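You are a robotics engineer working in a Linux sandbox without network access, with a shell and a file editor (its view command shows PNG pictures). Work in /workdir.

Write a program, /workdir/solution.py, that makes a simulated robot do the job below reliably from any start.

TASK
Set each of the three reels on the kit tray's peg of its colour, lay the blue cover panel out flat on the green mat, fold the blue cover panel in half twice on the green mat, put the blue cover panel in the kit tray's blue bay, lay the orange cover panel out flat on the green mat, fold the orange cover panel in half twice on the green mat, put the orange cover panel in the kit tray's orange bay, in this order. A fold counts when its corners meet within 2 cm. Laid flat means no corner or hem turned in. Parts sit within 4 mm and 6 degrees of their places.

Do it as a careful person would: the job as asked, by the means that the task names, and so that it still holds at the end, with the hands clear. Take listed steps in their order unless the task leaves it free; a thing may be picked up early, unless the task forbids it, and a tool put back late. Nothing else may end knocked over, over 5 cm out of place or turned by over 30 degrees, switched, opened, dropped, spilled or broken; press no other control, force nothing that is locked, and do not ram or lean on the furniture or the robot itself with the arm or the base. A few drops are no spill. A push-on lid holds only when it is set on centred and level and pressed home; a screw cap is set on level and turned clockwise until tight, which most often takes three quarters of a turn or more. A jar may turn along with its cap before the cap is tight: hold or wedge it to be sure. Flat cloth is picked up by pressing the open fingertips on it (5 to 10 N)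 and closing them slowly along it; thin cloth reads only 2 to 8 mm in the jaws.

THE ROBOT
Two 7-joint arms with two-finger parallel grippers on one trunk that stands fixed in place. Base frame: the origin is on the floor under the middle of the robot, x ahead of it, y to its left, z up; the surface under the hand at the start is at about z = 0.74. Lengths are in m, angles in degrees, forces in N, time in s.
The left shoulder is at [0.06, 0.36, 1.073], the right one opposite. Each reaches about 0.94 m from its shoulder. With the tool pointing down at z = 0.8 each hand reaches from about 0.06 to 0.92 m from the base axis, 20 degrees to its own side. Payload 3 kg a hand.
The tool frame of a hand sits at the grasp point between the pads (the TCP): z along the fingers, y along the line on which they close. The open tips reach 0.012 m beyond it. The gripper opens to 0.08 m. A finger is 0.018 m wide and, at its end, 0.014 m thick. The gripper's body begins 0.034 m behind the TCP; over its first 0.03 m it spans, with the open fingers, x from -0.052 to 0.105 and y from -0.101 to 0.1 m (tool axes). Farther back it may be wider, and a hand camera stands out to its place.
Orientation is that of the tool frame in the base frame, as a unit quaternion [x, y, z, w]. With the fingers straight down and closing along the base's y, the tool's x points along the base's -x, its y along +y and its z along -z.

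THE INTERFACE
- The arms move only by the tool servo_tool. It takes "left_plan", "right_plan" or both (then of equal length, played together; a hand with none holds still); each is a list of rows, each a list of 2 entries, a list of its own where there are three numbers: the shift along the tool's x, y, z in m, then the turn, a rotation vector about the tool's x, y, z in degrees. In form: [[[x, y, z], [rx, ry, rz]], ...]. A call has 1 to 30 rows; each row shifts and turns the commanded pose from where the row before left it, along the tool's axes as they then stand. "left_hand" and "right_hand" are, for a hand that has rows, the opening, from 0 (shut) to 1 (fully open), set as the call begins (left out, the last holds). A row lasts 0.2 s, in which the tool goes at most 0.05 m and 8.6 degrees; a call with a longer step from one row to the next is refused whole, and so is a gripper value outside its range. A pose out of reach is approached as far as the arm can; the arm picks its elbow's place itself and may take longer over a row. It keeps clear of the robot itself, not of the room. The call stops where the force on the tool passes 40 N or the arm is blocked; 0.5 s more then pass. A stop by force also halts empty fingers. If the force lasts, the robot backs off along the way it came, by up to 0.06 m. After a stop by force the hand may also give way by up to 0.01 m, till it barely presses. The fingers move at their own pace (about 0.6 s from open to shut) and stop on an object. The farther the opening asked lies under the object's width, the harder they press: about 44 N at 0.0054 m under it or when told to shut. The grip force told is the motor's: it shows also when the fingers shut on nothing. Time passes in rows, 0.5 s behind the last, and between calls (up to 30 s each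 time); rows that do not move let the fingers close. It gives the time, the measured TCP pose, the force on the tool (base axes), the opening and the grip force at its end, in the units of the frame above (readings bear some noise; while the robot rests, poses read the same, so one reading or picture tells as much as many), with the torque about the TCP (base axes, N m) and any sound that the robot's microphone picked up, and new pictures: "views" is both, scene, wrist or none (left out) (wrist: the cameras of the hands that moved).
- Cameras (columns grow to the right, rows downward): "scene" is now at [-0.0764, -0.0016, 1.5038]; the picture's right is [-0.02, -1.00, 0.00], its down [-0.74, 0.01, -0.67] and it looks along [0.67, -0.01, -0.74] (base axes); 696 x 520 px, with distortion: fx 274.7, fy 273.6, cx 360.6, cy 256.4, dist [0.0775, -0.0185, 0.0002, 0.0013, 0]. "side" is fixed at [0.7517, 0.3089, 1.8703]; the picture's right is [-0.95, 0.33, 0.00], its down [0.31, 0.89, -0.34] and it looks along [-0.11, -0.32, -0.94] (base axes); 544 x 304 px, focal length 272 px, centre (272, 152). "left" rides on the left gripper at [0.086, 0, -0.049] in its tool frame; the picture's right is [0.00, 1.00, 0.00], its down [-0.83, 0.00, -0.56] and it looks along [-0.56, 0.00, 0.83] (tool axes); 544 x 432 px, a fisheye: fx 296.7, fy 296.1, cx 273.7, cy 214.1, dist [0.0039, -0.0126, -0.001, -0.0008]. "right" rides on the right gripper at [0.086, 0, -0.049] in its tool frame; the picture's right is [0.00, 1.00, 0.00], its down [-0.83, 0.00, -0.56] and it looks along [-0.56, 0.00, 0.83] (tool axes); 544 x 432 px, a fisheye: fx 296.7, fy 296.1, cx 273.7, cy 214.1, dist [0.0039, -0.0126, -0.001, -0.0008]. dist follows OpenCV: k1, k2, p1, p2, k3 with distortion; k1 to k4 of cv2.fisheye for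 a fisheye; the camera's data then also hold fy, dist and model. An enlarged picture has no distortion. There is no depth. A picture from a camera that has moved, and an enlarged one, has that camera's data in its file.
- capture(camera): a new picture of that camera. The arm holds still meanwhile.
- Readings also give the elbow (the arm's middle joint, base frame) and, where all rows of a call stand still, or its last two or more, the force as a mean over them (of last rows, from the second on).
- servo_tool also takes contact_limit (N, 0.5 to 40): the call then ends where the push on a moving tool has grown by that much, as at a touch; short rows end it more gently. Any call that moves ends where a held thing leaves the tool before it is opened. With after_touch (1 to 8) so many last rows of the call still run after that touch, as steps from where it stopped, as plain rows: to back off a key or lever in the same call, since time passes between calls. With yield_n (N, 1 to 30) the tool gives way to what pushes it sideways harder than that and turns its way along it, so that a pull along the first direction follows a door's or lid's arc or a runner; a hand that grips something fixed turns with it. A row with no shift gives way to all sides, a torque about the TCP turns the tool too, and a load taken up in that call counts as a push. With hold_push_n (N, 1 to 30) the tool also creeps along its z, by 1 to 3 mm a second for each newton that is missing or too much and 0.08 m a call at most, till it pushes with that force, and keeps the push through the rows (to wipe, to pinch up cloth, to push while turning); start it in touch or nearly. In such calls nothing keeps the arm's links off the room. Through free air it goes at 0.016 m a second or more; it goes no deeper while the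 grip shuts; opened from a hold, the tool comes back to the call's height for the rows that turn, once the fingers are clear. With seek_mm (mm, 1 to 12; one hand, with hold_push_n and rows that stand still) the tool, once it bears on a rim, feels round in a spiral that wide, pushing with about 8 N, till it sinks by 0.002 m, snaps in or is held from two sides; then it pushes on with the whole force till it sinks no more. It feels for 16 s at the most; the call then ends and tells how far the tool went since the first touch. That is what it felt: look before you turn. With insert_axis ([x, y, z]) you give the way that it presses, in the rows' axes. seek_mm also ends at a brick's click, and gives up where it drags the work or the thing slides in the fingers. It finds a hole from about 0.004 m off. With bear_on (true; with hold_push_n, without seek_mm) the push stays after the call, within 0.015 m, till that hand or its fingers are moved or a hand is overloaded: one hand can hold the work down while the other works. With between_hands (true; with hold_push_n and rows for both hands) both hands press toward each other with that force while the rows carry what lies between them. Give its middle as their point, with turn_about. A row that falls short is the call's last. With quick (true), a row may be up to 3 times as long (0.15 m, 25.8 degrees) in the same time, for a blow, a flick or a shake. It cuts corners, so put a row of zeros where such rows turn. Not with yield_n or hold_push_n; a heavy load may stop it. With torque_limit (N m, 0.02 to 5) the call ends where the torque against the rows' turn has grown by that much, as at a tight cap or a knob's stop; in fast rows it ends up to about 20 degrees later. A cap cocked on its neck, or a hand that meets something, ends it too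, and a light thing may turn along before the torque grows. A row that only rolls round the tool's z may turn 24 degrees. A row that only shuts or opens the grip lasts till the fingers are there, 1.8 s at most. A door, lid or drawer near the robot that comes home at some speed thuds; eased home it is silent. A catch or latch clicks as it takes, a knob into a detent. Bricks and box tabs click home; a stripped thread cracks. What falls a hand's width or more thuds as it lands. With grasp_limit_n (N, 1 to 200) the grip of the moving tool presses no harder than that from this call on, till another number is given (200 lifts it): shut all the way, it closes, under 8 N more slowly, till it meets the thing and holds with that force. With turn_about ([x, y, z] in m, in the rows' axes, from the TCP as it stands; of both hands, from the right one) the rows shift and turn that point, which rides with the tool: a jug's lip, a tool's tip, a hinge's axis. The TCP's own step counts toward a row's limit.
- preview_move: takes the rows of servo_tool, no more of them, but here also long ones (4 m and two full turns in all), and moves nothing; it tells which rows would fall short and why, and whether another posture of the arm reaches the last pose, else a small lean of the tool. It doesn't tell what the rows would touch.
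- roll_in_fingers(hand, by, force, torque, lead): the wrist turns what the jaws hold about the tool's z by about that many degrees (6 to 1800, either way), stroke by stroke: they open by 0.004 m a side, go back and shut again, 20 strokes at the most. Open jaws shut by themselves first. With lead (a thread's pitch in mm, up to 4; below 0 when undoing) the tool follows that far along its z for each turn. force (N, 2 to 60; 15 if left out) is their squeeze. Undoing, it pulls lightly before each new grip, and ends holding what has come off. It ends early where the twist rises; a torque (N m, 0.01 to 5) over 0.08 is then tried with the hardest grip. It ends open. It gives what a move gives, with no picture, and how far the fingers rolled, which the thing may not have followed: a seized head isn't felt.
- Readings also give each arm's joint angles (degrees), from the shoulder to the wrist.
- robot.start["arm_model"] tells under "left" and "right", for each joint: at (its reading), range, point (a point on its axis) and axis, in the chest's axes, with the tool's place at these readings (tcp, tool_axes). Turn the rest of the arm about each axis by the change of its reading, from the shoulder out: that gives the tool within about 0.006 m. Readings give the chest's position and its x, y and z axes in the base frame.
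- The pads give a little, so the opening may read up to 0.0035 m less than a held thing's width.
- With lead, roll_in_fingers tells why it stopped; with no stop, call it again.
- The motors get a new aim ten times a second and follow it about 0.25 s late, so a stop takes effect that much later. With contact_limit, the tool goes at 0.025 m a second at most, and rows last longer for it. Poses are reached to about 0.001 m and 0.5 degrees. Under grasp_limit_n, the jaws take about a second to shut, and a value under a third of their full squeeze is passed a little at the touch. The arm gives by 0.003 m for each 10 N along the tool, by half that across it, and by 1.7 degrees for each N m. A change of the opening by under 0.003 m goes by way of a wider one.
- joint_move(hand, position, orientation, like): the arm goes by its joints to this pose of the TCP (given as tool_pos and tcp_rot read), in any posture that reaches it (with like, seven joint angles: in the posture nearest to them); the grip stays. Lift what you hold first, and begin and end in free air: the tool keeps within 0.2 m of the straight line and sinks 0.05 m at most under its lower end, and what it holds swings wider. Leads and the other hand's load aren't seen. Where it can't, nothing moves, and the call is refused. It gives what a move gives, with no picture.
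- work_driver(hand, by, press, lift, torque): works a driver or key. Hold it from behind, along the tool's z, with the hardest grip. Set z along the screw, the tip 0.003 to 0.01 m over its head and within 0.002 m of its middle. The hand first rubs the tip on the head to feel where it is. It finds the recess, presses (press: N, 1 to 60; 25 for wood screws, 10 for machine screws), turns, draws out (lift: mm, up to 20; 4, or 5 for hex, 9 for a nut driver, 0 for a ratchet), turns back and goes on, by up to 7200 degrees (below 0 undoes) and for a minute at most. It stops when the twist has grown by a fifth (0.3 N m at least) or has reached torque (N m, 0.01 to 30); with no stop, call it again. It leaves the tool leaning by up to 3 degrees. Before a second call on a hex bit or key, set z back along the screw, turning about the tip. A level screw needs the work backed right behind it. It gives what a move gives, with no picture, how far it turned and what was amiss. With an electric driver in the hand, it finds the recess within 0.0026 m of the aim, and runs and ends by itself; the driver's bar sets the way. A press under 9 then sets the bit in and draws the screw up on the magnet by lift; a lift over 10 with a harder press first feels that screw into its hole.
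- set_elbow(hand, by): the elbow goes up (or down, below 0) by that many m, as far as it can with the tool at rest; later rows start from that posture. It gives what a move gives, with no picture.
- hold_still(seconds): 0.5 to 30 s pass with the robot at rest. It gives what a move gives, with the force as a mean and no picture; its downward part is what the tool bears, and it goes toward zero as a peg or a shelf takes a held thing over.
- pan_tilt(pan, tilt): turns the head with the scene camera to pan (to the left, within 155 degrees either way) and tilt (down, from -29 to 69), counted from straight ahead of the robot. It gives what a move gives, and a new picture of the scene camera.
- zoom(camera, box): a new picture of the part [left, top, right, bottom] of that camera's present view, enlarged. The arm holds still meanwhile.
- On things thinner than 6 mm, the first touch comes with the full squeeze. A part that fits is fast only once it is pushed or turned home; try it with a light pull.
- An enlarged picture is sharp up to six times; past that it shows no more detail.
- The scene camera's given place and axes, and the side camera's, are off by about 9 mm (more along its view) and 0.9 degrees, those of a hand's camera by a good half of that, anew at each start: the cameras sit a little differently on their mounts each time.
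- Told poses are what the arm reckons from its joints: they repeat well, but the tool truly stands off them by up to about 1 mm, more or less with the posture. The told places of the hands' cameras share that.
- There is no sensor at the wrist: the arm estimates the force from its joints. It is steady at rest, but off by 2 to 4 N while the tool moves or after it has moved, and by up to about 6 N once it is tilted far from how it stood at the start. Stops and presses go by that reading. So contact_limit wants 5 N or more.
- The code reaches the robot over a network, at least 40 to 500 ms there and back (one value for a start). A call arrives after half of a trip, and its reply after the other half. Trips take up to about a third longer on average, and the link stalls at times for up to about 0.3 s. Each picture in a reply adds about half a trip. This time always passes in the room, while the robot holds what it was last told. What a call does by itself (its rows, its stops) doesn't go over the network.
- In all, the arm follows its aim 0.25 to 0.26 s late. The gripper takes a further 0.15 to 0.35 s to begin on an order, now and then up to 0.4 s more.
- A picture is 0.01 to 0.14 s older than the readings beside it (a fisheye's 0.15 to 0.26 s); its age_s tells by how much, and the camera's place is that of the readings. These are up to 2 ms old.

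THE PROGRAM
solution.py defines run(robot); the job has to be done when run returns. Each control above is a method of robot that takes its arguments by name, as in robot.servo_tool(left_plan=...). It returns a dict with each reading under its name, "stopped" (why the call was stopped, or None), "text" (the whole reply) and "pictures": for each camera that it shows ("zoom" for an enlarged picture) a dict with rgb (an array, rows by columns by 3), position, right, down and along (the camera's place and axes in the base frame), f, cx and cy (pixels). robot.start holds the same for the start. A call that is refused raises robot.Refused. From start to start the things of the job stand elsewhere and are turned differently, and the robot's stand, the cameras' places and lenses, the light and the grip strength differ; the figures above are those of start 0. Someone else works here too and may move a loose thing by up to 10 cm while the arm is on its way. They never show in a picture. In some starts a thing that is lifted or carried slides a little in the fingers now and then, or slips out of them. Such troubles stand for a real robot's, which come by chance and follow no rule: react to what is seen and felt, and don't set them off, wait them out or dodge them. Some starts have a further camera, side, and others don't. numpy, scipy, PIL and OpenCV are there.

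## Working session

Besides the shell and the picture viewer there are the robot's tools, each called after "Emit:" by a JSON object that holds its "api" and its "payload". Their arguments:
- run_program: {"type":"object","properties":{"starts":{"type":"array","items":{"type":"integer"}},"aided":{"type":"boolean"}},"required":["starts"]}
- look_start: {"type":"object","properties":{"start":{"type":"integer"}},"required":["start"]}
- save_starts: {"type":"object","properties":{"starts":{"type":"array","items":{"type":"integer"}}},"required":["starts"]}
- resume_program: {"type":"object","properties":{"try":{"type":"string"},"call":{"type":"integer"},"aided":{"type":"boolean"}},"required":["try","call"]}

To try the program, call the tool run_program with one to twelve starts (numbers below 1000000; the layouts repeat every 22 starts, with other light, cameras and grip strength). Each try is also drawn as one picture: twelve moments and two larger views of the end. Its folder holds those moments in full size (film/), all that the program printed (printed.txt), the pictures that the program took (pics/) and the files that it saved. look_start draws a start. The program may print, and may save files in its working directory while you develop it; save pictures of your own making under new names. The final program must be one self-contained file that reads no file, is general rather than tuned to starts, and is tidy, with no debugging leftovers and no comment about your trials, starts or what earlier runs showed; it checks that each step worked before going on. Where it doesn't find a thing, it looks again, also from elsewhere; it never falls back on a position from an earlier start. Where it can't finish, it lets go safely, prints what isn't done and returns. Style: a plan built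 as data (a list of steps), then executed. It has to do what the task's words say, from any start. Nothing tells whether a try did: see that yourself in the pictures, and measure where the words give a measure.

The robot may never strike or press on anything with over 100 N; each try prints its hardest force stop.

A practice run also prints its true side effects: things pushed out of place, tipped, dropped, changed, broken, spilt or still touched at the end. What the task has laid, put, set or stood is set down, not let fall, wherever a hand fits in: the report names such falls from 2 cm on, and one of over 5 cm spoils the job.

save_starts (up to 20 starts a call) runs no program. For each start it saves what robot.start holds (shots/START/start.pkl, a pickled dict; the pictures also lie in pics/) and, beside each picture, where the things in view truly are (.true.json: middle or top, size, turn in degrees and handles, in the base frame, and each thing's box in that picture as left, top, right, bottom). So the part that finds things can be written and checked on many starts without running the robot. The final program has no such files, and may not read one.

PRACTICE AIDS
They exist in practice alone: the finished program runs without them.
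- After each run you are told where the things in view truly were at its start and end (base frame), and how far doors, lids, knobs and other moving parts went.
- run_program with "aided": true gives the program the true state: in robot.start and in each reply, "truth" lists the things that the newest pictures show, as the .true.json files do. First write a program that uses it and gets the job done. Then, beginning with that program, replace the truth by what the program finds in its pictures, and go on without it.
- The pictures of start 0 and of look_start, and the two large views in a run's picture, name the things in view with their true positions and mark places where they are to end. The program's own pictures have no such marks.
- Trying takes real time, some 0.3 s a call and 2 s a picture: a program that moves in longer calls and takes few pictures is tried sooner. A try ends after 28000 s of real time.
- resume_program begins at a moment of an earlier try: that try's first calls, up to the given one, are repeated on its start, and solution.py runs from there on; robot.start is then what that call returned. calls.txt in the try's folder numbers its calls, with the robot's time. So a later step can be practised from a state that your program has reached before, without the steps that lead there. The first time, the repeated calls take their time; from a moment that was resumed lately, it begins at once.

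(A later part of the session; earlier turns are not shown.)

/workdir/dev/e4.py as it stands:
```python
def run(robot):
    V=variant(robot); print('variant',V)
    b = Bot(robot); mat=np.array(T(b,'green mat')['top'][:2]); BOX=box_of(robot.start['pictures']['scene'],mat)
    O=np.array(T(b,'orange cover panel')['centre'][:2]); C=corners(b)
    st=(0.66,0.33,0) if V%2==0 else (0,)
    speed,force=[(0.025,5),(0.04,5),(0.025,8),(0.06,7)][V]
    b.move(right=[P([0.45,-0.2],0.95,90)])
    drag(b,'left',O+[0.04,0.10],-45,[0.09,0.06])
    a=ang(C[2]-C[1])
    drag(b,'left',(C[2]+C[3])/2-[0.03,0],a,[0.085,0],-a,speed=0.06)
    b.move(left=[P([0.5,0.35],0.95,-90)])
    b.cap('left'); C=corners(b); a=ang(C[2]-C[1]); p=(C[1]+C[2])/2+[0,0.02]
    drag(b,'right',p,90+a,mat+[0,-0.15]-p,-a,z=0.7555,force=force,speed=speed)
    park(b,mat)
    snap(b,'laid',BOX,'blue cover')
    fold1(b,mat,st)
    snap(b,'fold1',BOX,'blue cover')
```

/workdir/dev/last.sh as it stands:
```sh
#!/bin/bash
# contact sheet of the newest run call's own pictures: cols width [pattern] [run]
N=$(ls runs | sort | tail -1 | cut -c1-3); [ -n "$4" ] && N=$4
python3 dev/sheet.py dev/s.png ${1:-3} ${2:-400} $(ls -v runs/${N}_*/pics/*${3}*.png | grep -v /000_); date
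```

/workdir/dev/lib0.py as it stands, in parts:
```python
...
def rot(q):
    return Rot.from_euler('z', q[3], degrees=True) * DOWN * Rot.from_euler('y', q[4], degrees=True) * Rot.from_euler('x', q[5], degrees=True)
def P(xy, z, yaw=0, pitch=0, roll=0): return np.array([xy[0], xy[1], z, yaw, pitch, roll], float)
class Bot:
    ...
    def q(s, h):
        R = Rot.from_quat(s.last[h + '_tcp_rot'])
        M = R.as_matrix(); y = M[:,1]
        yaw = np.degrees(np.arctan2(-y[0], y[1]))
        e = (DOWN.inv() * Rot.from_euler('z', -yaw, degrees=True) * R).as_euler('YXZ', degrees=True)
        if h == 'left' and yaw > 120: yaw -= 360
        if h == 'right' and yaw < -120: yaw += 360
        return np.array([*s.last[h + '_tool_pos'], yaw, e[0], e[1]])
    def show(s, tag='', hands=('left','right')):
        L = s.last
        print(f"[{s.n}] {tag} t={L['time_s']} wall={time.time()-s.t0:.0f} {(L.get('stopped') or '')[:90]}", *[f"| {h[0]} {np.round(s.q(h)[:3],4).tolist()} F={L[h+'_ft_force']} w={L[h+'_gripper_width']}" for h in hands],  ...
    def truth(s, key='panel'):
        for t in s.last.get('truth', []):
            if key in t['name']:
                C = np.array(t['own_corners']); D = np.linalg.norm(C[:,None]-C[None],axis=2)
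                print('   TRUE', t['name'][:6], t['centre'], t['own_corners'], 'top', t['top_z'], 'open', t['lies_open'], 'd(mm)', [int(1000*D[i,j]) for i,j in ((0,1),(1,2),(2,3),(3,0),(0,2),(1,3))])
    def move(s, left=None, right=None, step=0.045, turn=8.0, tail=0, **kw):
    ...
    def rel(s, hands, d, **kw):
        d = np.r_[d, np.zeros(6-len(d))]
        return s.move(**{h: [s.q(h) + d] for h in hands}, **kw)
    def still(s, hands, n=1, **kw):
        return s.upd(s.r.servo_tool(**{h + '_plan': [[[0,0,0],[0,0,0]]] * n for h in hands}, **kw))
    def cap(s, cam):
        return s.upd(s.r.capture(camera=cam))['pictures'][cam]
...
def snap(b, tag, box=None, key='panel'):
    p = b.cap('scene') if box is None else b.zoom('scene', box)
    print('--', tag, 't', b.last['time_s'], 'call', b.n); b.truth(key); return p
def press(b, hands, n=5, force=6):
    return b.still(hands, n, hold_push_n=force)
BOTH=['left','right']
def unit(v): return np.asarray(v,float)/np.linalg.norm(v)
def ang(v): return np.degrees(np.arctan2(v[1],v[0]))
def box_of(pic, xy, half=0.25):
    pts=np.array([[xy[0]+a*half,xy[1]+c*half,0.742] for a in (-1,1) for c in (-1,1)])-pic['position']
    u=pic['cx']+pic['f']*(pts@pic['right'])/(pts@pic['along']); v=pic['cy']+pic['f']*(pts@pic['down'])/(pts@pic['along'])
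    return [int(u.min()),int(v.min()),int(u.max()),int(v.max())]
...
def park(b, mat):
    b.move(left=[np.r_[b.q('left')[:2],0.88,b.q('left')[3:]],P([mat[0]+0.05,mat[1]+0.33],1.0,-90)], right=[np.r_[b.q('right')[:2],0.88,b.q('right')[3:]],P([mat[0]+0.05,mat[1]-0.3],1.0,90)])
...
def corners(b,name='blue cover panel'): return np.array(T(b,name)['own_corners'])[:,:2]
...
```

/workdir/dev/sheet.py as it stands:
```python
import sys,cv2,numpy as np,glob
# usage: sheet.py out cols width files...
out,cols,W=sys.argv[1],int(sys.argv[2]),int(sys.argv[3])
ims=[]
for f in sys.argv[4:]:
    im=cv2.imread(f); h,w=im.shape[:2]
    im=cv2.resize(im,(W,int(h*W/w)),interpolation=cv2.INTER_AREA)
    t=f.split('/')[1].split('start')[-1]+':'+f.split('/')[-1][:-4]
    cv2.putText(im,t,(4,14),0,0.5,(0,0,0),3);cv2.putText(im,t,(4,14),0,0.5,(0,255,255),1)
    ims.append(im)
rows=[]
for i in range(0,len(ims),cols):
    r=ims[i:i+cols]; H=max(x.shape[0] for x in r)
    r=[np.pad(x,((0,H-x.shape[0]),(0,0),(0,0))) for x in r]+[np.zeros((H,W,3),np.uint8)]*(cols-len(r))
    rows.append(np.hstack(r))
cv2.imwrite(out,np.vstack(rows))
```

Emit:
{"api": "run_program", "payload": {"starts": [18,40,62,84], "aided": true}}

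```text
start 18: the program ran to its end; ended at 71 s after 35 calls; force stops 4, the hardest at 40 N; side effects: none; picture: runs/014_start18/film.png
truly, at the start (base frame, m): kit tray middle [0.573, -0.461, 0.775], turned 93.0 degrees; orange thread reel middle [0.721, -0.237, 0.765], turned -95.0 degrees; blue thread reel middle [0.789, -0.08, 0.765], turned 156.0 degrees; elastic reel middle [0.707, -0.064, 0.757], turned -94.0 degrees; blue cover panel middle [0.401, 0.231, 0.738], its own corners [[0.272, 0.398, 0.693], [0.281, 0.058, 0.713], [0.547, 0.068, 0.742], [0.524, 0.409, 0.741]], 98% lying open; green mat top [0.49, -0.085, 0.742], turned -90.0 degrees; kit tray's blue bay top [0.688, -0.454, 0.744], turned 93.0 degrees; orange cover panel middle [0.664, 0.266, 0.741], its own corners [[0.789, 0.074, 0.74], [0.827, 0.413, 0.74], [0.548, 0.452, 0.741], [0.51, 0.113, 0.743]], 100% lying open; kit tray's orange bay top [0.458, -0.467, 0.744], turned 93.0 degrees
truly, at the end (base frame, m): kit tray middle [0.573, -0.461, 0.775], turned 93.0 degrees; orange thread reel middle [0.721, -0.237, 0.765], turned -95.0 degrees; blue thread reel middle [0.789, -0.08, 0.765], turned 156.0 degrees; elastic reel middle [0.707, -0.064, 0.757], turned -94.0 degrees; blue cover panel middle [0.496, -0.085, 0.743], its own corners [[0.346, -0.168, 0.742], [0.355, -0.165, 0.743], [0.637, -0.165, 0.743], [0.628, -0.165, 0.742]], 52% lying open; green mat top [0.49, -0.085, 0.742], turned -90.0 degrees; kit tray's blue bay top [0.688, -0.454, 0.744], turned 93.0 degrees; orange cover panel middle [0.753, 0.326, 0.74], its own corners [[0.876, 0.133, 0.74], [0.917, 0.472, 0.74], [0.637, 0.513, 0.741], [0.599, 0.174, 0.741]], 100% lying open; kit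 tray's orange bay top [0.458, -0.467, 0.744], turned 93.0 degrees
truly, parts that move: top grey cabinet drawer slides from 0 (shut) to 315 (open) mm: 0 at the start, 0 to 0 on the way, 0 at the end; second grey cabinet drawer slides from 0 (shut) to 315 (open) mm: 0 at the start, 0 to 0 on the way, 0 at the end
variant 0
[5] drag t=9.5 wall=15  | l [0.7935, 0.4258, 0.7535] F=[-1.4, -0.3, 5.0] w=0.0799
[10] drag t=17.4 wall=33  | l [0.5908, 0.238, 0.7535] F=[-0.8, 1.5, 6.1] w=0.0799
[19] drag t=41.0 wall=127  | r [0.4915, -0.2369, 0.7555] F=[-1.2, 2.9, 4.7] w=0.0799
-- laid t 44.0 call 22
   TRUE blue c [0.491, -0.088, 0.742] [[0.342, 0.086, 0.742], [0.351, -0.255, 0.742], [0.632, -0.256, 0.742], [0.622, 0.086, 0.743]] top 0.744 open 1.0 d(mm) [341, 281, 342, 280, 448, 435]
[29] pinch t=57.9 wall=161 stopped in row 1 (right hand): the force on the tool passed its limit at 40 N (the reading | l [0.6103, -0.086, 0.7562] F=[0.5, 0.3, 1.5] w=0.0016 | r [0.3633, -0.0852, 0.7578] F=[0.6, 0.2, 0.5] w=0.0016
[30] laid t=63.5 wall=188  | l [0.6127, -0.0097, 0.7594] F=[1.1, -0.9, 1.3] w=0.0016 | r [0.368, -0.0102, 0.7581] F=[-0.3, -0.3, -0.1] w=0.0016
-- fold1 t 70.4 call 35
   TRUE blue c [0.496, -0.085, 0.743] [[0.346, -0.168, 0.742], [0.355, -0.165, 0.743], [0.637, -0.165, 0.743], [0.628, -0.165, 0.742]] top 0.757 open 0.52 d(mm) [9, 282, 9, 282, 291, 273]

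start 40: the program ran to its end; ended at 66 s after 33 calls; force stops 0; side effects: none; picture: runs/014_start40/film.png
truly, at the start (base frame, m): kit tray middle [0.573, -0.461, 0.775], turned 93.0 degrees; orange thread reel middle [0.721, -0.237, 0.765], turned -95.0 degrees; blue thread reel middle [0.789, -0.08, 0.765], turned 156.0 degrees; elastic reel middle [0.707, -0.064, 0.757], turned -94.0 degrees; blue cover panel middle [0.401, 0.231, 0.738], its own corners [[0.272, 0.398, 0.693], [0.281, 0.058, 0.713], [0.547, 0.068, 0.742], [0.524, 0.409, 0.741]], 98% lying open; green mat top [0.49, -0.085, 0.742], turned -90.0 degrees; kit tray's blue bay top [0.688, -0.454, 0.744], turned 93.0 degrees; orange cover panel middle [0.664, 0.266, 0.741], its own corners [[0.789, 0.074, 0.74], [0.827, 0.413, 0.74], [0.548, 0.452, 0.741], [0.51, 0.113, 0.743]], 100% lying open; kit tray's orange bay top [0.458, -0.467, 0.744], turned 93.0 degrees
truly, at the end (base frame, m): kit tray middle [0.573, -0.461, 0.775], turned 93.0 degrees; orange thread reel middle [0.721, -0.237, 0.765], turned -95.0 degrees; blue thread reel middle [0.789, -0.08, 0.765], turned 156.0 degrees; elastic reel middle [0.707, -0.064, 0.757], turned -94.0 degrees; blue cover panel middle [0.492, -0.08, 0.744], its own corners [[0.335, -0.152, 0.742], [0.351, -0.158, 0.743], [0.632, -0.166, 0.742], [0.617, -0.166, 0.742]], 52% lying open; green mat top [0.49, -0.085, 0.742], turned -90.0 degrees; kit tray's blue bay top [0.688, -0.454, 0.744], turned 93.0 degrees; orange cover panel middle [0.754, 0.326, 0.74], its own corners [[0.878, 0.133, 0.74], [0.917, 0.472, 0.74], [0.637, 0.511, 0.741], [0.6, 0.172, 0.741]], 100% lying open; kit tray's orange bay top [0.458, -0.467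, 0.744], turned 93.0 degrees
truly, parts that move: top grey cabinet drawer slides from 0 (shut) to 315 (open) mm: 0 at the start, 0 to 0 on the way, 0 at the end; second grey cabinet drawer slides from 0 (shut) to 315 (open) mm: 0 at the start, 0 to 0 on the way, 0 at the end
variant 1
[5] drag t=9.2 wall=14  | l [0.7946, 0.4255, 0.7535] F=[-1.7, -1.1, 5.6] w=0.08
[10] drag t=17.4 wall=32  | l [0.5906, 0.2387, 0.7534] F=[-2.5, -2.6, 5.8] w=0.08
[18] drag t=36.0 wall=102  | r [0.4917, -0.2363, 0.7555] F=[-0.4, 2.4, 4.7] w=0.08
-- laid t 39.1 call 21
   TRUE blue c [0.471, -0.082, 0.742] [[0.3, 0.071, 0.74], [0.354, -0.266, 0.742], [0.631, -0.231, 0.742], [0.579, 0.106, 0.743]] top 0.746 open 1.0 d(mm) [341, 279, 340, 281, 448, 434]
[27] pinch t=53.2 wall=138  | l [0.587, -0.0644, 0.7563] F=[-1.1, 1.3, 5.3] w=0.0019 | r [0.3447, -0.0956, 0.7566] F=[3.3, 0.8, 3.7] w=0.0019
[28] laid t=58.5 wall=162  | l [0.6118, -0.011, 0.757] F=[-2.1, -2.3, 3.0] w=0.0019 | r [0.3683, -0.0108, 0.7588] F=[1.2, -0.5, 2.4] w=0.0019
-- fold1 t 65.5 call 33
   TRUE blue c [0.492, -0.08, 0.744] [[0.335, -0.152, 0.742], [0.351, -0.158, 0.743], [0.632, -0.166, 0.742], [0.617, -0.166, 0.742]] top 0.757 open 0.52 d(mm) [17, 281, 15, 282, 297, 266]

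start 62: the program ran to its end; ended at 71 s after 36 calls; force stops 4, the hardest at 40 N; side effects: none; picture: runs/014_start62/film.png
truly, at the start (base frame, m): kit tray middle [0.573, -0.461, 0.775], turned 93.0 degrees; orange thread reel middle [0.721, -0.237, 0.765], turned -95.0 degrees; blue thread reel middle [0.789, -0.08, 0.765], turned 156.0 degrees; elastic reel middle [0.707, -0.064, 0.757], turned -94.0 degrees; blue cover panel middle [0.401, 0.231, 0.738], its own corners [[0.272, 0.398, 0.693], [0.281, 0.058, 0.713], [0.547, 0.068, 0.742], [0.524, 0.409, 0.741]], 98% lying open; green mat top [0.49, -0.085, 0.742], turned -90.0 degrees; kit tray's blue bay top [0.688, -0.454, 0.744], turned 93.0 degrees; orange cover panel middle [0.664, 0.266, 0.741], its own corners [[0.789, 0.074, 0.74], [0.827, 0.413, 0.74], [0.548, 0.452, 0.741], [0.51, 0.113, 0.743]], 100% lying open; kit tray's orange bay top [0.458, -0.467, 0.744], turned 93.0 degrees
truly, at the end (base frame, m): kit tray middle [0.573, -0.461, 0.775], turned 93.0 degrees; orange thread reel middle [0.721, -0.237, 0.765], turned -95.0 degrees; blue thread reel middle [0.789, -0.08, 0.765], turned 156.0 degrees; elastic reel middle [0.707, -0.064, 0.757], turned -94.0 degrees; blue cover panel middle [0.555, -0.101, 0.757], its own corners [[0.53, 0.014, 0.742], [0.465, -0.23, 0.742], [0.637, -0.155, 0.761], [0.641, -0.152, 0.762]], 39% lying open; green mat top [0.49, -0.085, 0.742], turned -90.0 degrees; kit tray's blue bay top [0.688, -0.454, 0.744], turned 93.0 degrees; orange cover panel middle [0.746, 0.332, 0.74], its own corners [[0.858, 0.132, 0.74], [0.917, 0.468, 0.74], [0.642, 0.525, 0.741], [0.583, 0.189, 0.74]], 100% lying open; kit tray's orange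 bay top [0.458, -0.467, 0.744], turned 93.0 degrees
truly, parts that move: top grey cabinet drawer slides from 0 (shut) to 315 (open) mm: 0 at the start, 0 to 0 on the way, 0 at the end; second grey cabinet drawer slides from 0 (shut) to 315 (open) mm: 0 at the start, 0 to 0 on the way, 0 at the end
variant 2
[5] drag t=9.5 wall=13  | l [0.7941, 0.4263, 0.7532] F=[-2.1, -0.6, 5.2] w=0.0798
[10] drag t=17.5 wall=30  | l [0.591, 0.239, 0.7536] F=[-0.8, 0.8, 1.5] w=0.0802
[19] drag t=41.0 wall=123  | r [0.4922, -0.2349, 0.7551] F=[0.4, 6.6, 8.2] w=0.0802
-- laid t 44.0 call 22
   TRUE blue c [0.491, -0.086, 0.742] [[0.34, 0.086, 0.742], [0.352, -0.255, 0.742], [0.633, -0.253, 0.742], [0.62, 0.089, 0.744]] top 0.744 open 1.0 d(mm) [341, 281, 342, 280, 448, 436]
[30] pinch t=58.4 wall=155  | l [0.6103, -0.0827, 0.7565] F=[0.0, 0.9, 2.1] w=0.0019 | r [0.3637, -0.084, 0.7566] F=[0.7, -1.8, -0.7] w=0.0
[31] laid t=64.1 wall=180  | l [0.6131, -0.0103, 0.7598] F=[0.3, -1.4, 2.6] w=0.0019 | r [0.3677, -0.0098, 0.7591] F=[2.2, -0.4, -1.3] w=0.0
-- fold1 t 70.9 call 36
   TRUE blue c [0.555, -0.101, 0.757] [[0.53, 0.014, 0.742], [0.465, -0.23, 0.742], [0.637, -0.155, 0.761], [0.641, -0.152, 0.762]] top 0.793 open 0.39 d(mm) [252, 188, 5, 200, 200, 193]

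start 84: the program ran to its end; ended at 66 s after 32 calls; force stops 2, the hardest at 40 N; side effects: none; picture: runs/014_start84/film.png
truly, at the start (base frame, m): kit tray middle [0.573, -0.461, 0.775], turned 93.0 degrees; orange thread reel middle [0.721, -0.237, 0.765], turned -95.0 degrees; blue thread reel middle [0.789, -0.08, 0.765], turned 156.0 degrees; elastic reel middle [0.707, -0.064, 0.757], turned -94.0 degrees; blue cover panel middle [0.401, 0.231, 0.738], its own corners [[0.272, 0.398, 0.693], [0.281, 0.058, 0.713], [0.547, 0.068, 0.742], [0.524, 0.409, 0.741]], 98% lying open; green mat top [0.49, -0.085, 0.742], turned -90.0 degrees; kit tray's blue bay top [0.688, -0.454, 0.744], turned 93.0 degrees; orange cover panel middle [0.664, 0.266, 0.741], its own corners [[0.789, 0.074, 0.74], [0.827, 0.413, 0.74], [0.548, 0.452, 0.741], [0.51, 0.113, 0.743]], 100% lying open; kit tray's orange bay top [0.458, -0.467, 0.744], turned 93.0 degrees
truly, at the end (base frame, m): kit tray middle [0.573, -0.461, 0.775], turned 93.0 degrees; orange thread reel middle [0.721, -0.237, 0.765], turned -95.0 degrees; blue thread reel middle [0.789, -0.08, 0.765], turned 156.0 degrees; elastic reel middle [0.707, -0.064, 0.757], turned -94.0 degrees; blue cover panel middle [0.556, -0.1, 0.756], its own corners [[0.53, 0.009, 0.742], [0.455, -0.23, 0.742], [0.669, -0.147, 0.751], [0.615, -0.15, 0.759]], 39% lying open; green mat top [0.49, -0.085, 0.742], turned -90.0 degrees; kit tray's blue bay top [0.688, -0.454, 0.744], turned 93.0 degrees; orange cover panel middle [0.753, 0.326, 0.74], its own corners [[0.877, 0.132, 0.74], [0.916, 0.472, 0.74], [0.637, 0.512, 0.741], [0.599, 0.172, 0.741]], 100% lying open; kit tray's orange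 bay top [0.458, -0.467, 0.744], turned 93.0 degrees
truly, parts that move: top grey cabinet drawer slides from 0 (shut) to 315 (open) mm: 0 at the start, 0 to 0 on the way, 0 at the end; second grey cabinet drawer slides from 0 (shut) to 315 (open) mm: 0 at the start, 0 to 0 on the way, 0 at the end
variant 3
[5] drag t=10.3 wall=14  | l [0.7942, 0.4252, 0.754] F=[-2.3, -1.0, 7.1] w=0.0801
[10] drag t=18.8 wall=32  | l [0.5905, 0.2379, 0.7538] F=[-1.8, -0.3, 4.4] w=0.0801
[17] drag t=34.3 wall=90  | r [0.4935, -0.2316, 0.7558] F=[-0.4, 5.0, 8.3] w=0.0801
-- laid t 38.1 call 20
   TRUE blue c [0.49, -0.083, 0.742] [[0.338, 0.089, 0.742], [0.353, -0.252, 0.742], [0.634, -0.248, 0.742], [0.618, 0.093, 0.744]] top 0.744 open 1.0 d(mm) [341, 281, 341, 280, 448, 435]
[26] pinch t=52.6 wall=128  | l [0.6084, -0.0775, 0.757] F=[-0.6, 0.9, 0.6] w=0.0021 | r [0.3636, -0.0814, 0.7563] F=[0.3, -0.6, 2.8] w=0.0
[27] laid t=58.2 wall=145  | l [0.6129, -0.0113, 0.76] F=[-0.2, 0.4, 0.5] w=0.0021 | r [0.3681, -0.0098, 0.7589] F=[-1.2, -1.2, 0.8] w=0.0
-- fold1 t 65.6 call 32
   TRUE blue c [0.556, -0.1, 0.756] [[0.53, 0.009, 0.742], [0.455, -0.23, 0.742], [0.669, -0.147, 0.751], [0.615, -0.15, 0.759]] top 0.787 open 0.39 d(mm) [250, 229, 54, 181, 209, 179]
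```

```bash
cd /workdir; dev/last.sh 4 340 zoom
```

```text
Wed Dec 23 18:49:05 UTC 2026
```

View /workdir/dev/s.png

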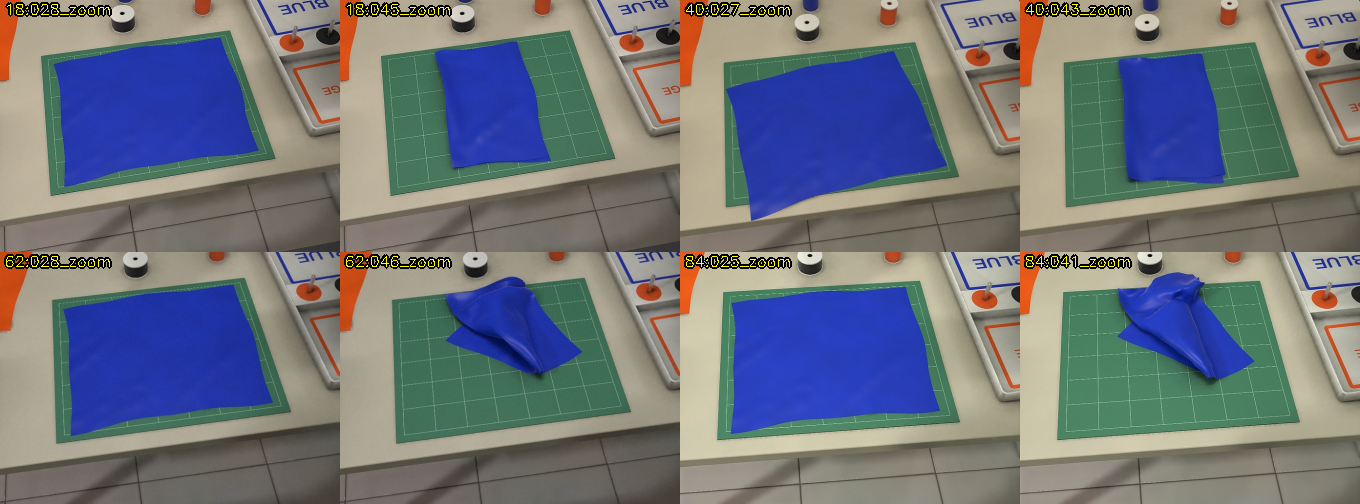

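```bash
cd /workdir
cat > dev/e3.py <<'E'
def run(robot):
    b = Bot(robot); mat=np.array([0.49,-0.085]); b.still(BOTH,1); w=0.055
    for k,(y,m) in enumerate(((0.0,'lim7'),(0.0,'lim30'),(0.0,'steps'),(0.0,'lim5pos'),(0.0,'lim7'),(0.0,'lim30'))):
        L=mat+[0.12,y]; R=mat+[-0.12,y]; PT=8
        if k==0: b.move(left=[P(L+[0.03,0.1],0.87,-180,-PT)],right=[P(R-[0.03,0.1],0.87,0,-PT)])
        b.move(left=[P(L,0.77,-180,-PT)],right=[P(R,0.77,0,-PT)],left_hand=w/0.08,right_hand=w/0.08,grasp_limit_n=200)
        b.move(left=[P(L,0.757,-180,-PT)],right=[P(R,0.757,0,-PT)],step=0.008)
        press(b,BOTH,4,7); b.show('press')
        if m=='lim7': b.still(BOTH,1,hold_push_n=7,left_hand=0,right_hand=0,grasp_limit_n=7)
        if m=='lim30': b.still(BOTH,1,hold_push_n=7,left_hand=0,right_hand=0,grasp_limit_n=30)
        if m=='lim5pos': b.still(BOTH,10,left_hand=0,right_hand=0,grasp_limit_n=7)
        if m=='steps':
            for x in np.linspace(w,0,8)[1:]:
                b.still(BOTH,1,left_hand=x/0.08,right_hand=x/0.08)
                print('   ',b.last['time_s'],b.last['left_ft_force'][2],b.last['right_ft_force'][2],(b.last['stopped'] or '')[:30],end='')
        b.show(m); print('     ',b.last['left_grasp_force'],b.last['right_grasp_force'])
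        b.rel(BOTH,[0,0,0.001],left_hand=0,right_hand=0,grasp_limit_n=200)
        for x in (0.02,0.04,0.06): b.still(BOTH,1,left_hand=x/0.08,right_hand=x/0.08,hold_push_n=3)
        b.rel(BOTH,[0,0,0.015])
E
cat dev/lib0.py dev/e3.py > solution.py; sed -n 23,31p runs/014_start62/calls.txt
```

```text
23 47.1 s servo_tool
24 49.4 s servo_tool
25 50.5 s servo_tool
26 51.7 s servo_tool
27 53.5 s servo_tool
28 55.6 s servo_tool
29 57.4 s servo_tool
30 58.4 s servo_tool
31 64.1 s servo_tool
```

Emit:
{"api": "resume_program", "payload": {"try": "runs/014_start84", "call": 20, "aided": true}}

```text
start 84: the program ran to its end; ended at 149 s after 62 calls; force stops 3, the hardest at 40 N; side effects: sk blue is still touched; picture: runs/015_start84/film.png
truly, at the start (base frame, m): kit tray middle [0.573, -0.461, 0.775], turned 93.0 degrees; orange thread reel middle [0.721, -0.237, 0.765], turned -95.0 degrees; blue thread reel middle [0.789, -0.08, 0.765], turned 156.0 degrees; elastic reel middle [0.707, -0.064, 0.757], turned -94.0 degrees; blue cover panel middle [0.401, 0.231, 0.738], its own corners [[0.272, 0.398, 0.693], [0.281, 0.058, 0.713], [0.547, 0.068, 0.742], [0.524, 0.409, 0.741]], 98% lying open; green mat top [0.49, -0.085, 0.742], turned -90.0 degrees; kit tray's blue bay top [0.688, -0.454, 0.744], turned 93.0 degrees; orange cover panel middle [0.664, 0.266, 0.741], its own corners [[0.789, 0.074, 0.74], [0.827, 0.413, 0.74], [0.548, 0.452, 0.741], [0.51, 0.113, 0.743]], 100% lying open; kit tray's orange bay top [0.458, -0.467, 0.744], turned 93.0 degrees
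truly, at the end (base frame, m): kit tray middle [0.573, -0.461, 0.775], turned 93.0 degrees; orange thread reel middle [0.721, -0.237, 0.765], turned -95.0 degrees; blue thread reel middle [0.789, -0.08, 0.765], turned 156.0 degrees; elastic reel middle [0.707, -0.064, 0.757], turned -94.0 degrees; blue cover panel middle [0.495, -0.079, 0.746], its own corners [[0.332, 0.049, 0.743], [0.365, -0.223, 0.742], [0.646, -0.207, 0.742], [0.611, 0.076, 0.743]], 84% lying open; green mat top [0.49, -0.085, 0.742], turned -90.0 degrees; kit tray's blue bay top [0.688, -0.454, 0.744], turned 93.0 degrees; orange cover panel middle [0.753, 0.326, 0.74], its own corners [[0.877, 0.132, 0.74], [0.916, 0.472, 0.74], [0.637, 0.512, 0.741], [0.599, 0.172, 0.741]], 100% lying open; kit tray's orange bay top [0.458, -0.467, 0.744], turned 93.0 degrees
truly, parts that move: top grey cabinet drawer slides from 0 (shut) to 315 (open) mm: 0 at the start, 0 to 0 on the way, 0 at the end; second grey cabinet drawer slides from 0 (shut) to 315 (open) mm: 0 at the start, 0 to 0 on the way, 0 at the end
[5] press t=48.2 wall=10  | l [0.6099, -0.0853, 0.7571] F=[-5.6, 3.2, 10.7] w=0.0549 | r [0.3694, -0.0851, 0.7576] F=[-1.7, -1.3, 1.6] w=0.0549
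[6] lim7 t=54.9 wall=24 stopped in row 1 (right hand): the force on the tool passed its limit at 40 N (the reading | l [0.6102, -0.0862, 0.7574] F=[-1.3, 0.6, 1.1] w=0.0021 | r [0.3694, -0.0851, 0.757] F=[-2.3, -1.7, 6.0] w=0.0
      7.2 0.1
[14] press t=65.0 wall=43 stopped in row 4 (right hand): the force on the tool passed its limit at 40 N (the reading | l [0.6098, -0.0855, 0.7571] F=[-0.3, 1.0, 0.9] w=0.0546 | r [0.3688, -0.0853, 0.7567] F=[0.9, -0.2, 1.1] w=0.0549
[15] lim30 t=67.9 wall=49  | l [0.6103, -0.0856, 0.757] F=[-0.1, 2.9, 6.3] w=0.0072 | r [0.3688, -0.085, 0.7566] F=[1.8, 0.1, 2.3] w=0.0018
      21.2 25.3
[23] press t=77.7 wall=69  | l [0.61, -0.0852, 0.7569] F=[-1.0, 2.5, 7.3] w=0.0555 | r [0.3702, -0.0857, 0.7567] F=[0.4, -3.9, 7.9] w=0.0546
    80.3 6.9 31.3     81.3 1.0 2.4 stopped in row 1 (right hand):    83.5 0.4 3.8     85.3 0.2 2.6     87.1 1.0 1.4     88.9 0.6 3.6     90.1 0.9 0.3 [30] steps t=90.1 wall=98  | l [0.61, -0.0854, 0.757] F=[-0.5, 0.1, 0.9] w=0.0018 | r [0.3703, -0.086, 0.7568] F=[-0.3, -1.4, 0.3] w=0.0021
      15.4 15.3
[38] press t=99.3 wall=114  | l [0.6099, -0.0853, 0.7571] F=[-2.2, 2.4, 7.8] w=0.0549 | r [0.3697, -0.0846, 0.7567] F=[-2.0, -2.5, 7.8] w=0.0543
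[39] lim5pos t=106.6 wall=126  | l [0.6108, -0.0855, 0.7573] F=[-0.2, 1.9, 7.9] w=0.0021 | r [0.3702, -0.0832, 0.7568] F=[-0.9, 1.7, 6.8] w=0.0075
      7.6 4.3
[47] press t=116.5 wall=146  | l [0.6101, -0.0856, 0.7571] F=[-1.9, 1.4, 7.5] w=0.0546 | r [0.3701, -0.0852, 0.7564] F=[-0.1, -0.8, 6.1] w=0.0546
[48] lim7 t=122.5 wall=158  | l [0.6108, -0.0856, 0.757] F=[-2.1, 3.4, 8.7] w=0.0021 | r [0.3702, -0.0841, 0.7568] F=[0.6, 0.8, 6.3] w=0.0021
      8.0 5.3
[56] press t=134.1 wall=181  | l [0.6101, -0.0843, 0.7571] F=[-1.9, 2.7, 6.9] w=0.0552 | r [0.3702, -0.0847, 0.7565] F=[-0.8, -2.7, 6.4] w=0.0543
[57] lim30 t=139.2 wall=194  | l [0.6102, -0.0845, 0.7571] F=[0.0, 1.3, 6.1] w=0.0021 | r [0.3706, -0.0842, 0.7567] F=[-1.9, -1.5, 11.5] w=0.0021
      24.8 24.6
```

```bash
cd /workdir; cat >> dev/lib0.py <<'E'
def pinch(b, poses, w=0.055, force=6, stage=0.009, verbose=True):
    H=list(poses)
    up=lambda q,z: np.r_[q[:2],z,q[3:]]
    b.move(**{h:[up(q,q[2]+0.05),up(q,q[2]+0.015)] for h,q in poses.items()}, **{h+'_hand':w/0.08 for h in H})
    b.move(**{h:[up(q,q[2]+0.001)] for h,q in poses.items()}, step=0.008)
    log=[]
    def settle():
        for i in range(3):
            r=press(b,H,3,force)
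            if not r['stopped']: return
            log.append('P!')
    settle(); t0=b.last['time_s']
    for x in np.linspace(w,0,int(round(w/stage))+1)[1:]:
        r=b.still(H,1,hold_push_n=force,**{h+'_hand':x/0.08 for h in H})
        log.append('/'.join(f"{r[h+'_gripper_width']*1000:.0f}:{r[h+'_ft_force'][2]:.0f}" for h in H)+('!' if r['stopped'] else ''))
        if r['stopped'] and x>0: settle()
    b.still(H,2,**{h+'_hand':0.0 for h in H})
    print('PINCH',' '.join(log),'| w',[b.last[h+'_gripper_width'] for h in H],'g',[b.last[h+'_grasp_force'] for h in H],'z',[round(b.q(h)[2],4) for h in H],f"dt {b.last['time_s']-t0:.0f} call {b.n}",flush=True)
def fold2(b,mat,PT=10,w=0.06,pics=True,force=7):
    C=corners(b); A=(C[0]+C[1])/2; B=(C[2]+C[3])/2; M=(A+B)/2; u=unit(B-A); n=np.array([-u[1],u[0]]); a=ang(u)
    R=M+0.018*n; L=M+0.150*n; d=np.linalg.norm(L-R)/2; c=(L+R)/2
    b.move(left=[P(L+[0,0.04],0.87,a-90,-PT)],right=[P(R-[0,0.04],0.87,a+90,-PT)])
    pinch(b,dict(left=P(L,0.758,a-90,-PT),right=P(R,0.758,a+90,-PT)),w=w,force=force)
    if pics: b.cap('left'); b.cap('right')
    way=[(0,0.80),(0,0.885),(-0.08,0.89),(-0.05,0.86),(0.05,0.772),(0.065,0.762)]
    mv=lambda way: b.move(left=[P(c+[x,d],z,-90,-PT) for x,z in way],right=[P(c+[x,-d],z,90,-PT) for x,z in way],step=0.025)
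    mv(way[:2])
    if pics: b.cap('left'); b.cap('right'); b.truth('blue cover')
    mv(way[2:]); b.show('laid')
    b.still(BOTH,1,left_hand=0.3,right_hand=0.3)
    b.rel(BOTH,[0.04,0,0.005],step=0.015)
    b.rel(BOTH,[0,0,0.04])
    park(b,mat)
E
cat > dev/e3.py <<'E'
def run(robot):
    b = Bot(robot); mat=np.array([0.49,-0.085]); b.still(BOTH,1); BOX=box_of(b.cap('scene'),mat,0.2)
    fold2(b,mat)
    snap(b,'fold2',BOX,'blue cover')
E
cat dev/lib0.py dev/e3.py > solution.py
```

```text
(no output)
```

Emit:
{"api": "resume_program", "payload": {"try": "runs/014_start18", "call": 35, "aided": true}}

```text
start 18: the program ran to its end; ended at 110 s after 26 calls; force stops 4, the hardest at 40 N; side effects: none; picture: runs/016_start18/film.png
truly, at the start (base frame, m): kit tray middle [0.573, -0.461, 0.775], turned 93.0 degrees; orange thread reel middle [0.721, -0.237, 0.765], turned -95.0 degrees; blue thread reel middle [0.789, -0.08, 0.765], turned 156.0 degrees; elastic reel middle [0.707, -0.064, 0.757], turned -94.0 degrees; blue cover panel middle [0.401, 0.231, 0.738], its own corners [[0.272, 0.398, 0.693], [0.281, 0.058, 0.713], [0.547, 0.068, 0.742], [0.524, 0.409, 0.741]], 98% lying open; green mat top [0.49, -0.085, 0.742], turned -90.0 degrees; kit tray's blue bay top [0.688, -0.454, 0.744], turned 93.0 degrees; orange cover panel middle [0.664, 0.266, 0.741], its own corners [[0.789, 0.074, 0.74], [0.827, 0.413, 0.74], [0.548, 0.452, 0.741], [0.51, 0.113, 0.743]], 100% lying open; kit tray's orange bay top [0.458, -0.467, 0.744], turned 93.0 degrees
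truly, at the end (base frame, m): kit tray middle [0.573, -0.461, 0.775], turned 93.0 degrees; orange thread reel middle [0.721, -0.237, 0.765], turned -95.0 degrees; blue thread reel middle [0.789, -0.08, 0.765], turned 156.0 degrees; elastic reel middle [0.707, -0.064, 0.757], turned -94.0 degrees; blue cover panel middle [0.504, -0.063, 0.752], its own corners [[0.375, -0.066, 0.742], [0.476, -0.18, 0.742], [0.454, -0.165, 0.742], [0.523, -0.066, 0.742]], 33% lying open; green mat top [0.49, -0.085, 0.742], turned -90.0 degrees; kit tray's blue bay top [0.688, -0.454, 0.744], turned 93.0 degrees; orange cover panel middle [0.753, 0.326, 0.74], its own corners [[0.876, 0.133, 0.74], [0.917, 0.472, 0.74], [0.637, 0.513, 0.741], [0.599, 0.174, 0.741]], 100% lying open; kit tray's orange bay top [0.458, -0.467, 0.744], turned 93.0 degrees
truly, parts that move: top grey cabinet drawer slides from 0 (shut) to 315 (open) mm: 0 at the start, 0 to 0 on the way, 0 at the end; second grey cabinet drawer slides from 0 (shut) to 315 (open) mm: 0 at the start, 0 to 0 on the way, 0 at the end
PINCH 52:4/51:8 42:6/45:6 34:6/33:6 25:9/25:6 10:6/16:10 4:4/8:1! 2:8/2:6 | w [0.0019, 0.0019] g [21.5, 27.8] z [np.float64(0.7579), np.float64(0.7571)] dt 20 call 15
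   TRUE blue c [0.489, -0.064, 0.802] [[0.391, -0.095, 0.742], [0.456, -0.172, 0.774], [0.501, -0.162, 0.759], [0.567, -0.094, 0.742]] top 0.885 open 0.23 d(mm) [105, 48, 96, 176, 129, 139]
[21] laid t=102.7 wall=123  | l [0.5551, -0.0169, 0.7643] F=[-1.4, -5.0, 3.6] w=0.0022 | r [0.5551, -0.1475, 0.7632] F=[-1.1, 4.5, 2.2] w=0.0019
-- fold2 t 109.7 call 26
   TRUE blue c [0.504, -0.063, 0.752] [[0.375, -0.066, 0.742], [0.476, -0.18, 0.742], [0.454, -0.165, 0.742], [0.523, -0.066, 0.742]] top 0.794 open 0.33 d(mm) [152, 26, 120, 148, 126, 123]
```

```bash
cd /workdir; R=$(ls -d runs/* | tail -1); python3 dev/sheet.py dev/s.png 3 400 $(ls $R/pics/*.png | tail -5)
```

```text
(no output)
```

View /workdir/dev/s.png

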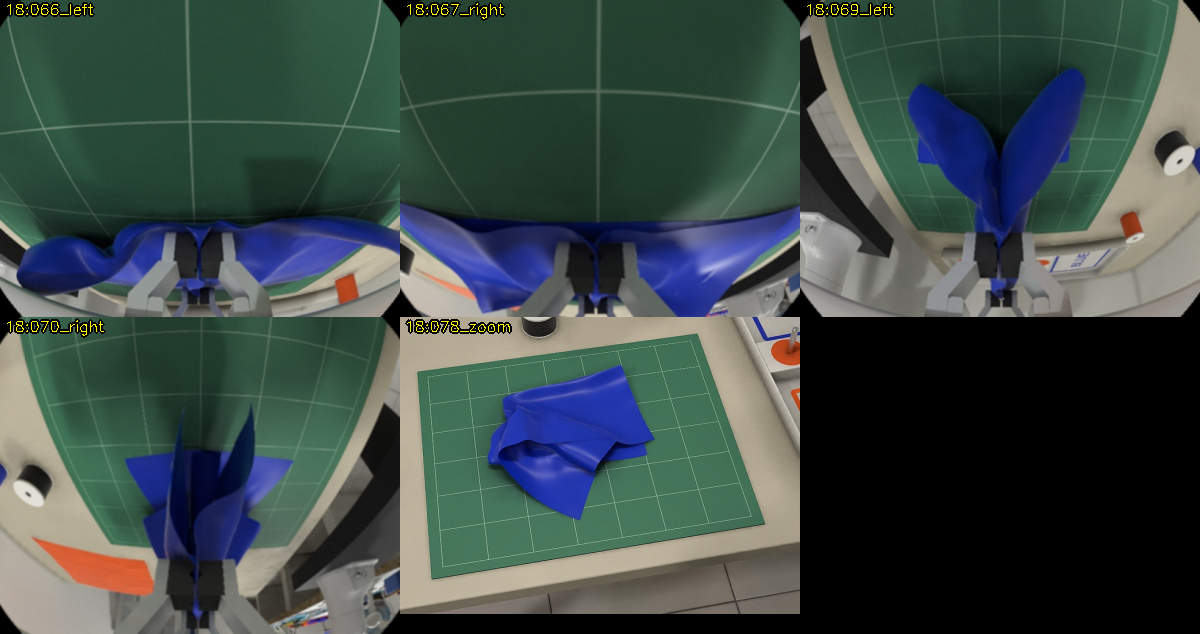

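```bash
cd /workdir
cat >> dev/lib0.py <<'E'
def scoop(b,h,edge,n,yaw,depth=0.045,gap=0.008,thick=0.002,force=6,stage=0.008,z=0.756,pitch=0,pics=(),share=1.0):
    """edge: point on the edge, n: inward unit normal; the inner finger stays put"""
    H=[h]; w=depth+gap; inner=edge+n*depth
    sgn=np.sign(rot(P([0,0],0,yaw)).as_matrix()[:2,1]@n)
    def q(x,zz):
        roll=np.degrees(np.arctan2(thick,x+0.010))
        return P(inner-n*x/2-n*(1-share)*(w-x)/2,zz,yaw,pitch,-sgn*roll)
    b.move(**{h:[q(w,z+0.05),q(w,z+0.015)],h+'_hand':w/0.08})
    b.move(**{h:[q(w,z+0.001)]},step=0.008)
    press(b,H,4,force); log=[]; t0=b.last['time_s']
    for i,x in enumerate(np.linspace(w,0,int(round(w/stage))+1)[1:]):
        r=b.move(**{h:[q(max(x,0.0),b.q(h)[2])],h+'_hand':x/0.08},hold_push_n=force,tail=1)
        log.append(f"{r[h+'_gripper_width']*1000:.0f}:{r[h+'_ft_force'][2]:.0f}:{b.q(h)[2]*1000-750:.1f}"+('!' if r['stopped'] else ''))
        if r['stopped'] and x>0: press(b,H,3,force)
        if i in pics: b.cap(h)
    b.still(H,2,**{h+'_hand':0.0})
    print('SCOOP',' '.join(log),'| w',b.last[h+'_gripper_width'],f"dt {b.last['time_s']-t0:.0f} call {b.n}",flush=True)
E
python3 - <<'E'
exec(open('dev/lib0.py').read())
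M=rot(P([0,0],0,0,0,-3)).as_matrix(); print('tool y',M[:,1].round(3))
E
cat > dev/e3.py <<'E'
def run(robot):
    b = Bot(robot); mat=np.array([0.49,-0.085]); b.still(BOTH,1); BOX=box_of(b.cap('scene'),mat,0.2); H=['right']
    b.move(right=[P([0.40,-0.2],0.87,0)])
    scoop(b,'right',np.array([0.385,-0.167]),np.array([0,1.]),0,pics=(2,4,5))
    b.rel(H,[0,0,0.03],step=0.015); b.show('lift',H); b.cap('right'); b.truth('blue cover')
    b.rel(H,[0,-0.04,-0.027],step=0.015); b.still(H,1,right_hand=0.3); b.rel(H,[0,0,0.04])
    pinch(b,dict(right=P([0.58,-0.10],0.757,0)),w=0.07,force=15)
    b.rel(H,[0,0,0.02],step=0.015); b.show('lift',H); b.cap('right'); b.truth('blue cover')
E
cat dev/lib0.py dev/e3.py > solution.py
```

```text
tool y [0.    0.999 0.052]
```

Emit:
{"api": "resume_program", "payload": {"try": "runs/014_start18", "call": 35, "aided": true}}

```text
start 18: the program ran to its end; ended at 115 s after 37 calls; force stops 0; side effects: sk blue is still touched; picture: runs/017_start18/film.png
truly, at the start (base frame, m): kit tray middle [0.573, -0.461, 0.775], turned 93.0 degrees; orange thread reel middle [0.721, -0.237, 0.765], turned -95.0 degrees; blue thread reel middle [0.789, -0.08, 0.765], turned 156.0 degrees; elastic reel middle [0.707, -0.064, 0.757], turned -94.0 degrees; blue cover panel middle [0.401, 0.231, 0.738], its own corners [[0.272, 0.398, 0.693], [0.281, 0.058, 0.713], [0.547, 0.068, 0.742], [0.524, 0.409, 0.741]], 98% lying open; green mat top [0.49, -0.085, 0.742], turned -90.0 degrees; kit tray's blue bay top [0.688, -0.454, 0.744], turned 93.0 degrees; orange cover panel middle [0.664, 0.266, 0.741], its own corners [[0.789, 0.074, 0.74], [0.827, 0.413, 0.74], [0.548, 0.452, 0.741], [0.51, 0.113, 0.743]], 100%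 lying open; kit tray's orange bay top [0.458, -0.467, 0.744], turned 93.0 degrees
truly, at the end (base frame, m): kit tray middle [0.573, -0.461, 0.775], turned 93.0 degrees; orange thread reel middle [0.721, -0.237, 0.765], turned -95.0 degrees; blue thread reel middle [0.789, -0.08, 0.765], turned 156.0 degrees; elastic reel middle [0.707, -0.064, 0.757], turned -94.0 degrees; blue cover panel middle [0.49, -0.101, 0.748], its own corners [[0.361, -0.188, 0.743], [0.373, -0.197, 0.746], [0.641, -0.129, 0.748], [0.626, -0.164, 0.742]], 47% lying open; green mat top [0.49, -0.085, 0.742], turned -90.0 degrees; kit tray's blue bay top [0.688, -0.454, 0.744], turned 93.0 degrees; orange cover panel middle [0.753, 0.326, 0.74], its own corners [[0.876, 0.133, 0.74], [0.917, 0.472, 0.74], [0.637, 0.513, 0.741], [0.599, 0.174, 0.741]], 100% lying open; kit tray's orange bay top [0.458, -0.467, 0.744], turned 93.0 degrees
SCOOP 46:4:5.4 38:7:5.9 33:2:5.7 14:6:5.6 15:6:6.0 9:7:6.3 8:8:7.6 | w 0.0084 dt 10 call 17
[18] lift t=89.8 wall=52  | r [0.3852, -0.1218, 0.7859] F=[0.8, 0.5, -0.2] w=0.0084
   TRUE blue c [0.493, -0.082, 0.752] [[0.361, -0.136, 0.776], [0.367, -0.132, 0.769], [0.618, -0.175, 0.742], [0.618, -0.168, 0.742]] top 0.792 open 0.46 d(mm) [10, 256, 6, 261, 262, 255]
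PINCH 61:11 53:18 43:1! 35:14 27:14 17:14 9:14 2:15 | w [0.0019] g [17.6] z [np.float64(0.7557)] dt 16 call 35
[36] lift t=114.7 wall=165  | r [0.5808, -0.1005, 0.7697] F=[0.7, -0.2, 0.0] w=0.0019
   TRUE blue c [0.49, -0.101, 0.748] [[0.361, -0.188, 0.743], [0.373, -0.197, 0.746], [0.641, -0.129, 0.748], [0.626, -0.164, 0.742]] top 0.792 open 0.47 d(mm) [15, 276, 38, 266, 286, 255]
```

```bash
cd /workdir; R=$(ls -d runs/* | tail -1); python3 dev/sheet.py dev/s.png 3 400 $(ls $R/pics/*.png | tail -5)
```

```text
(no output)
```

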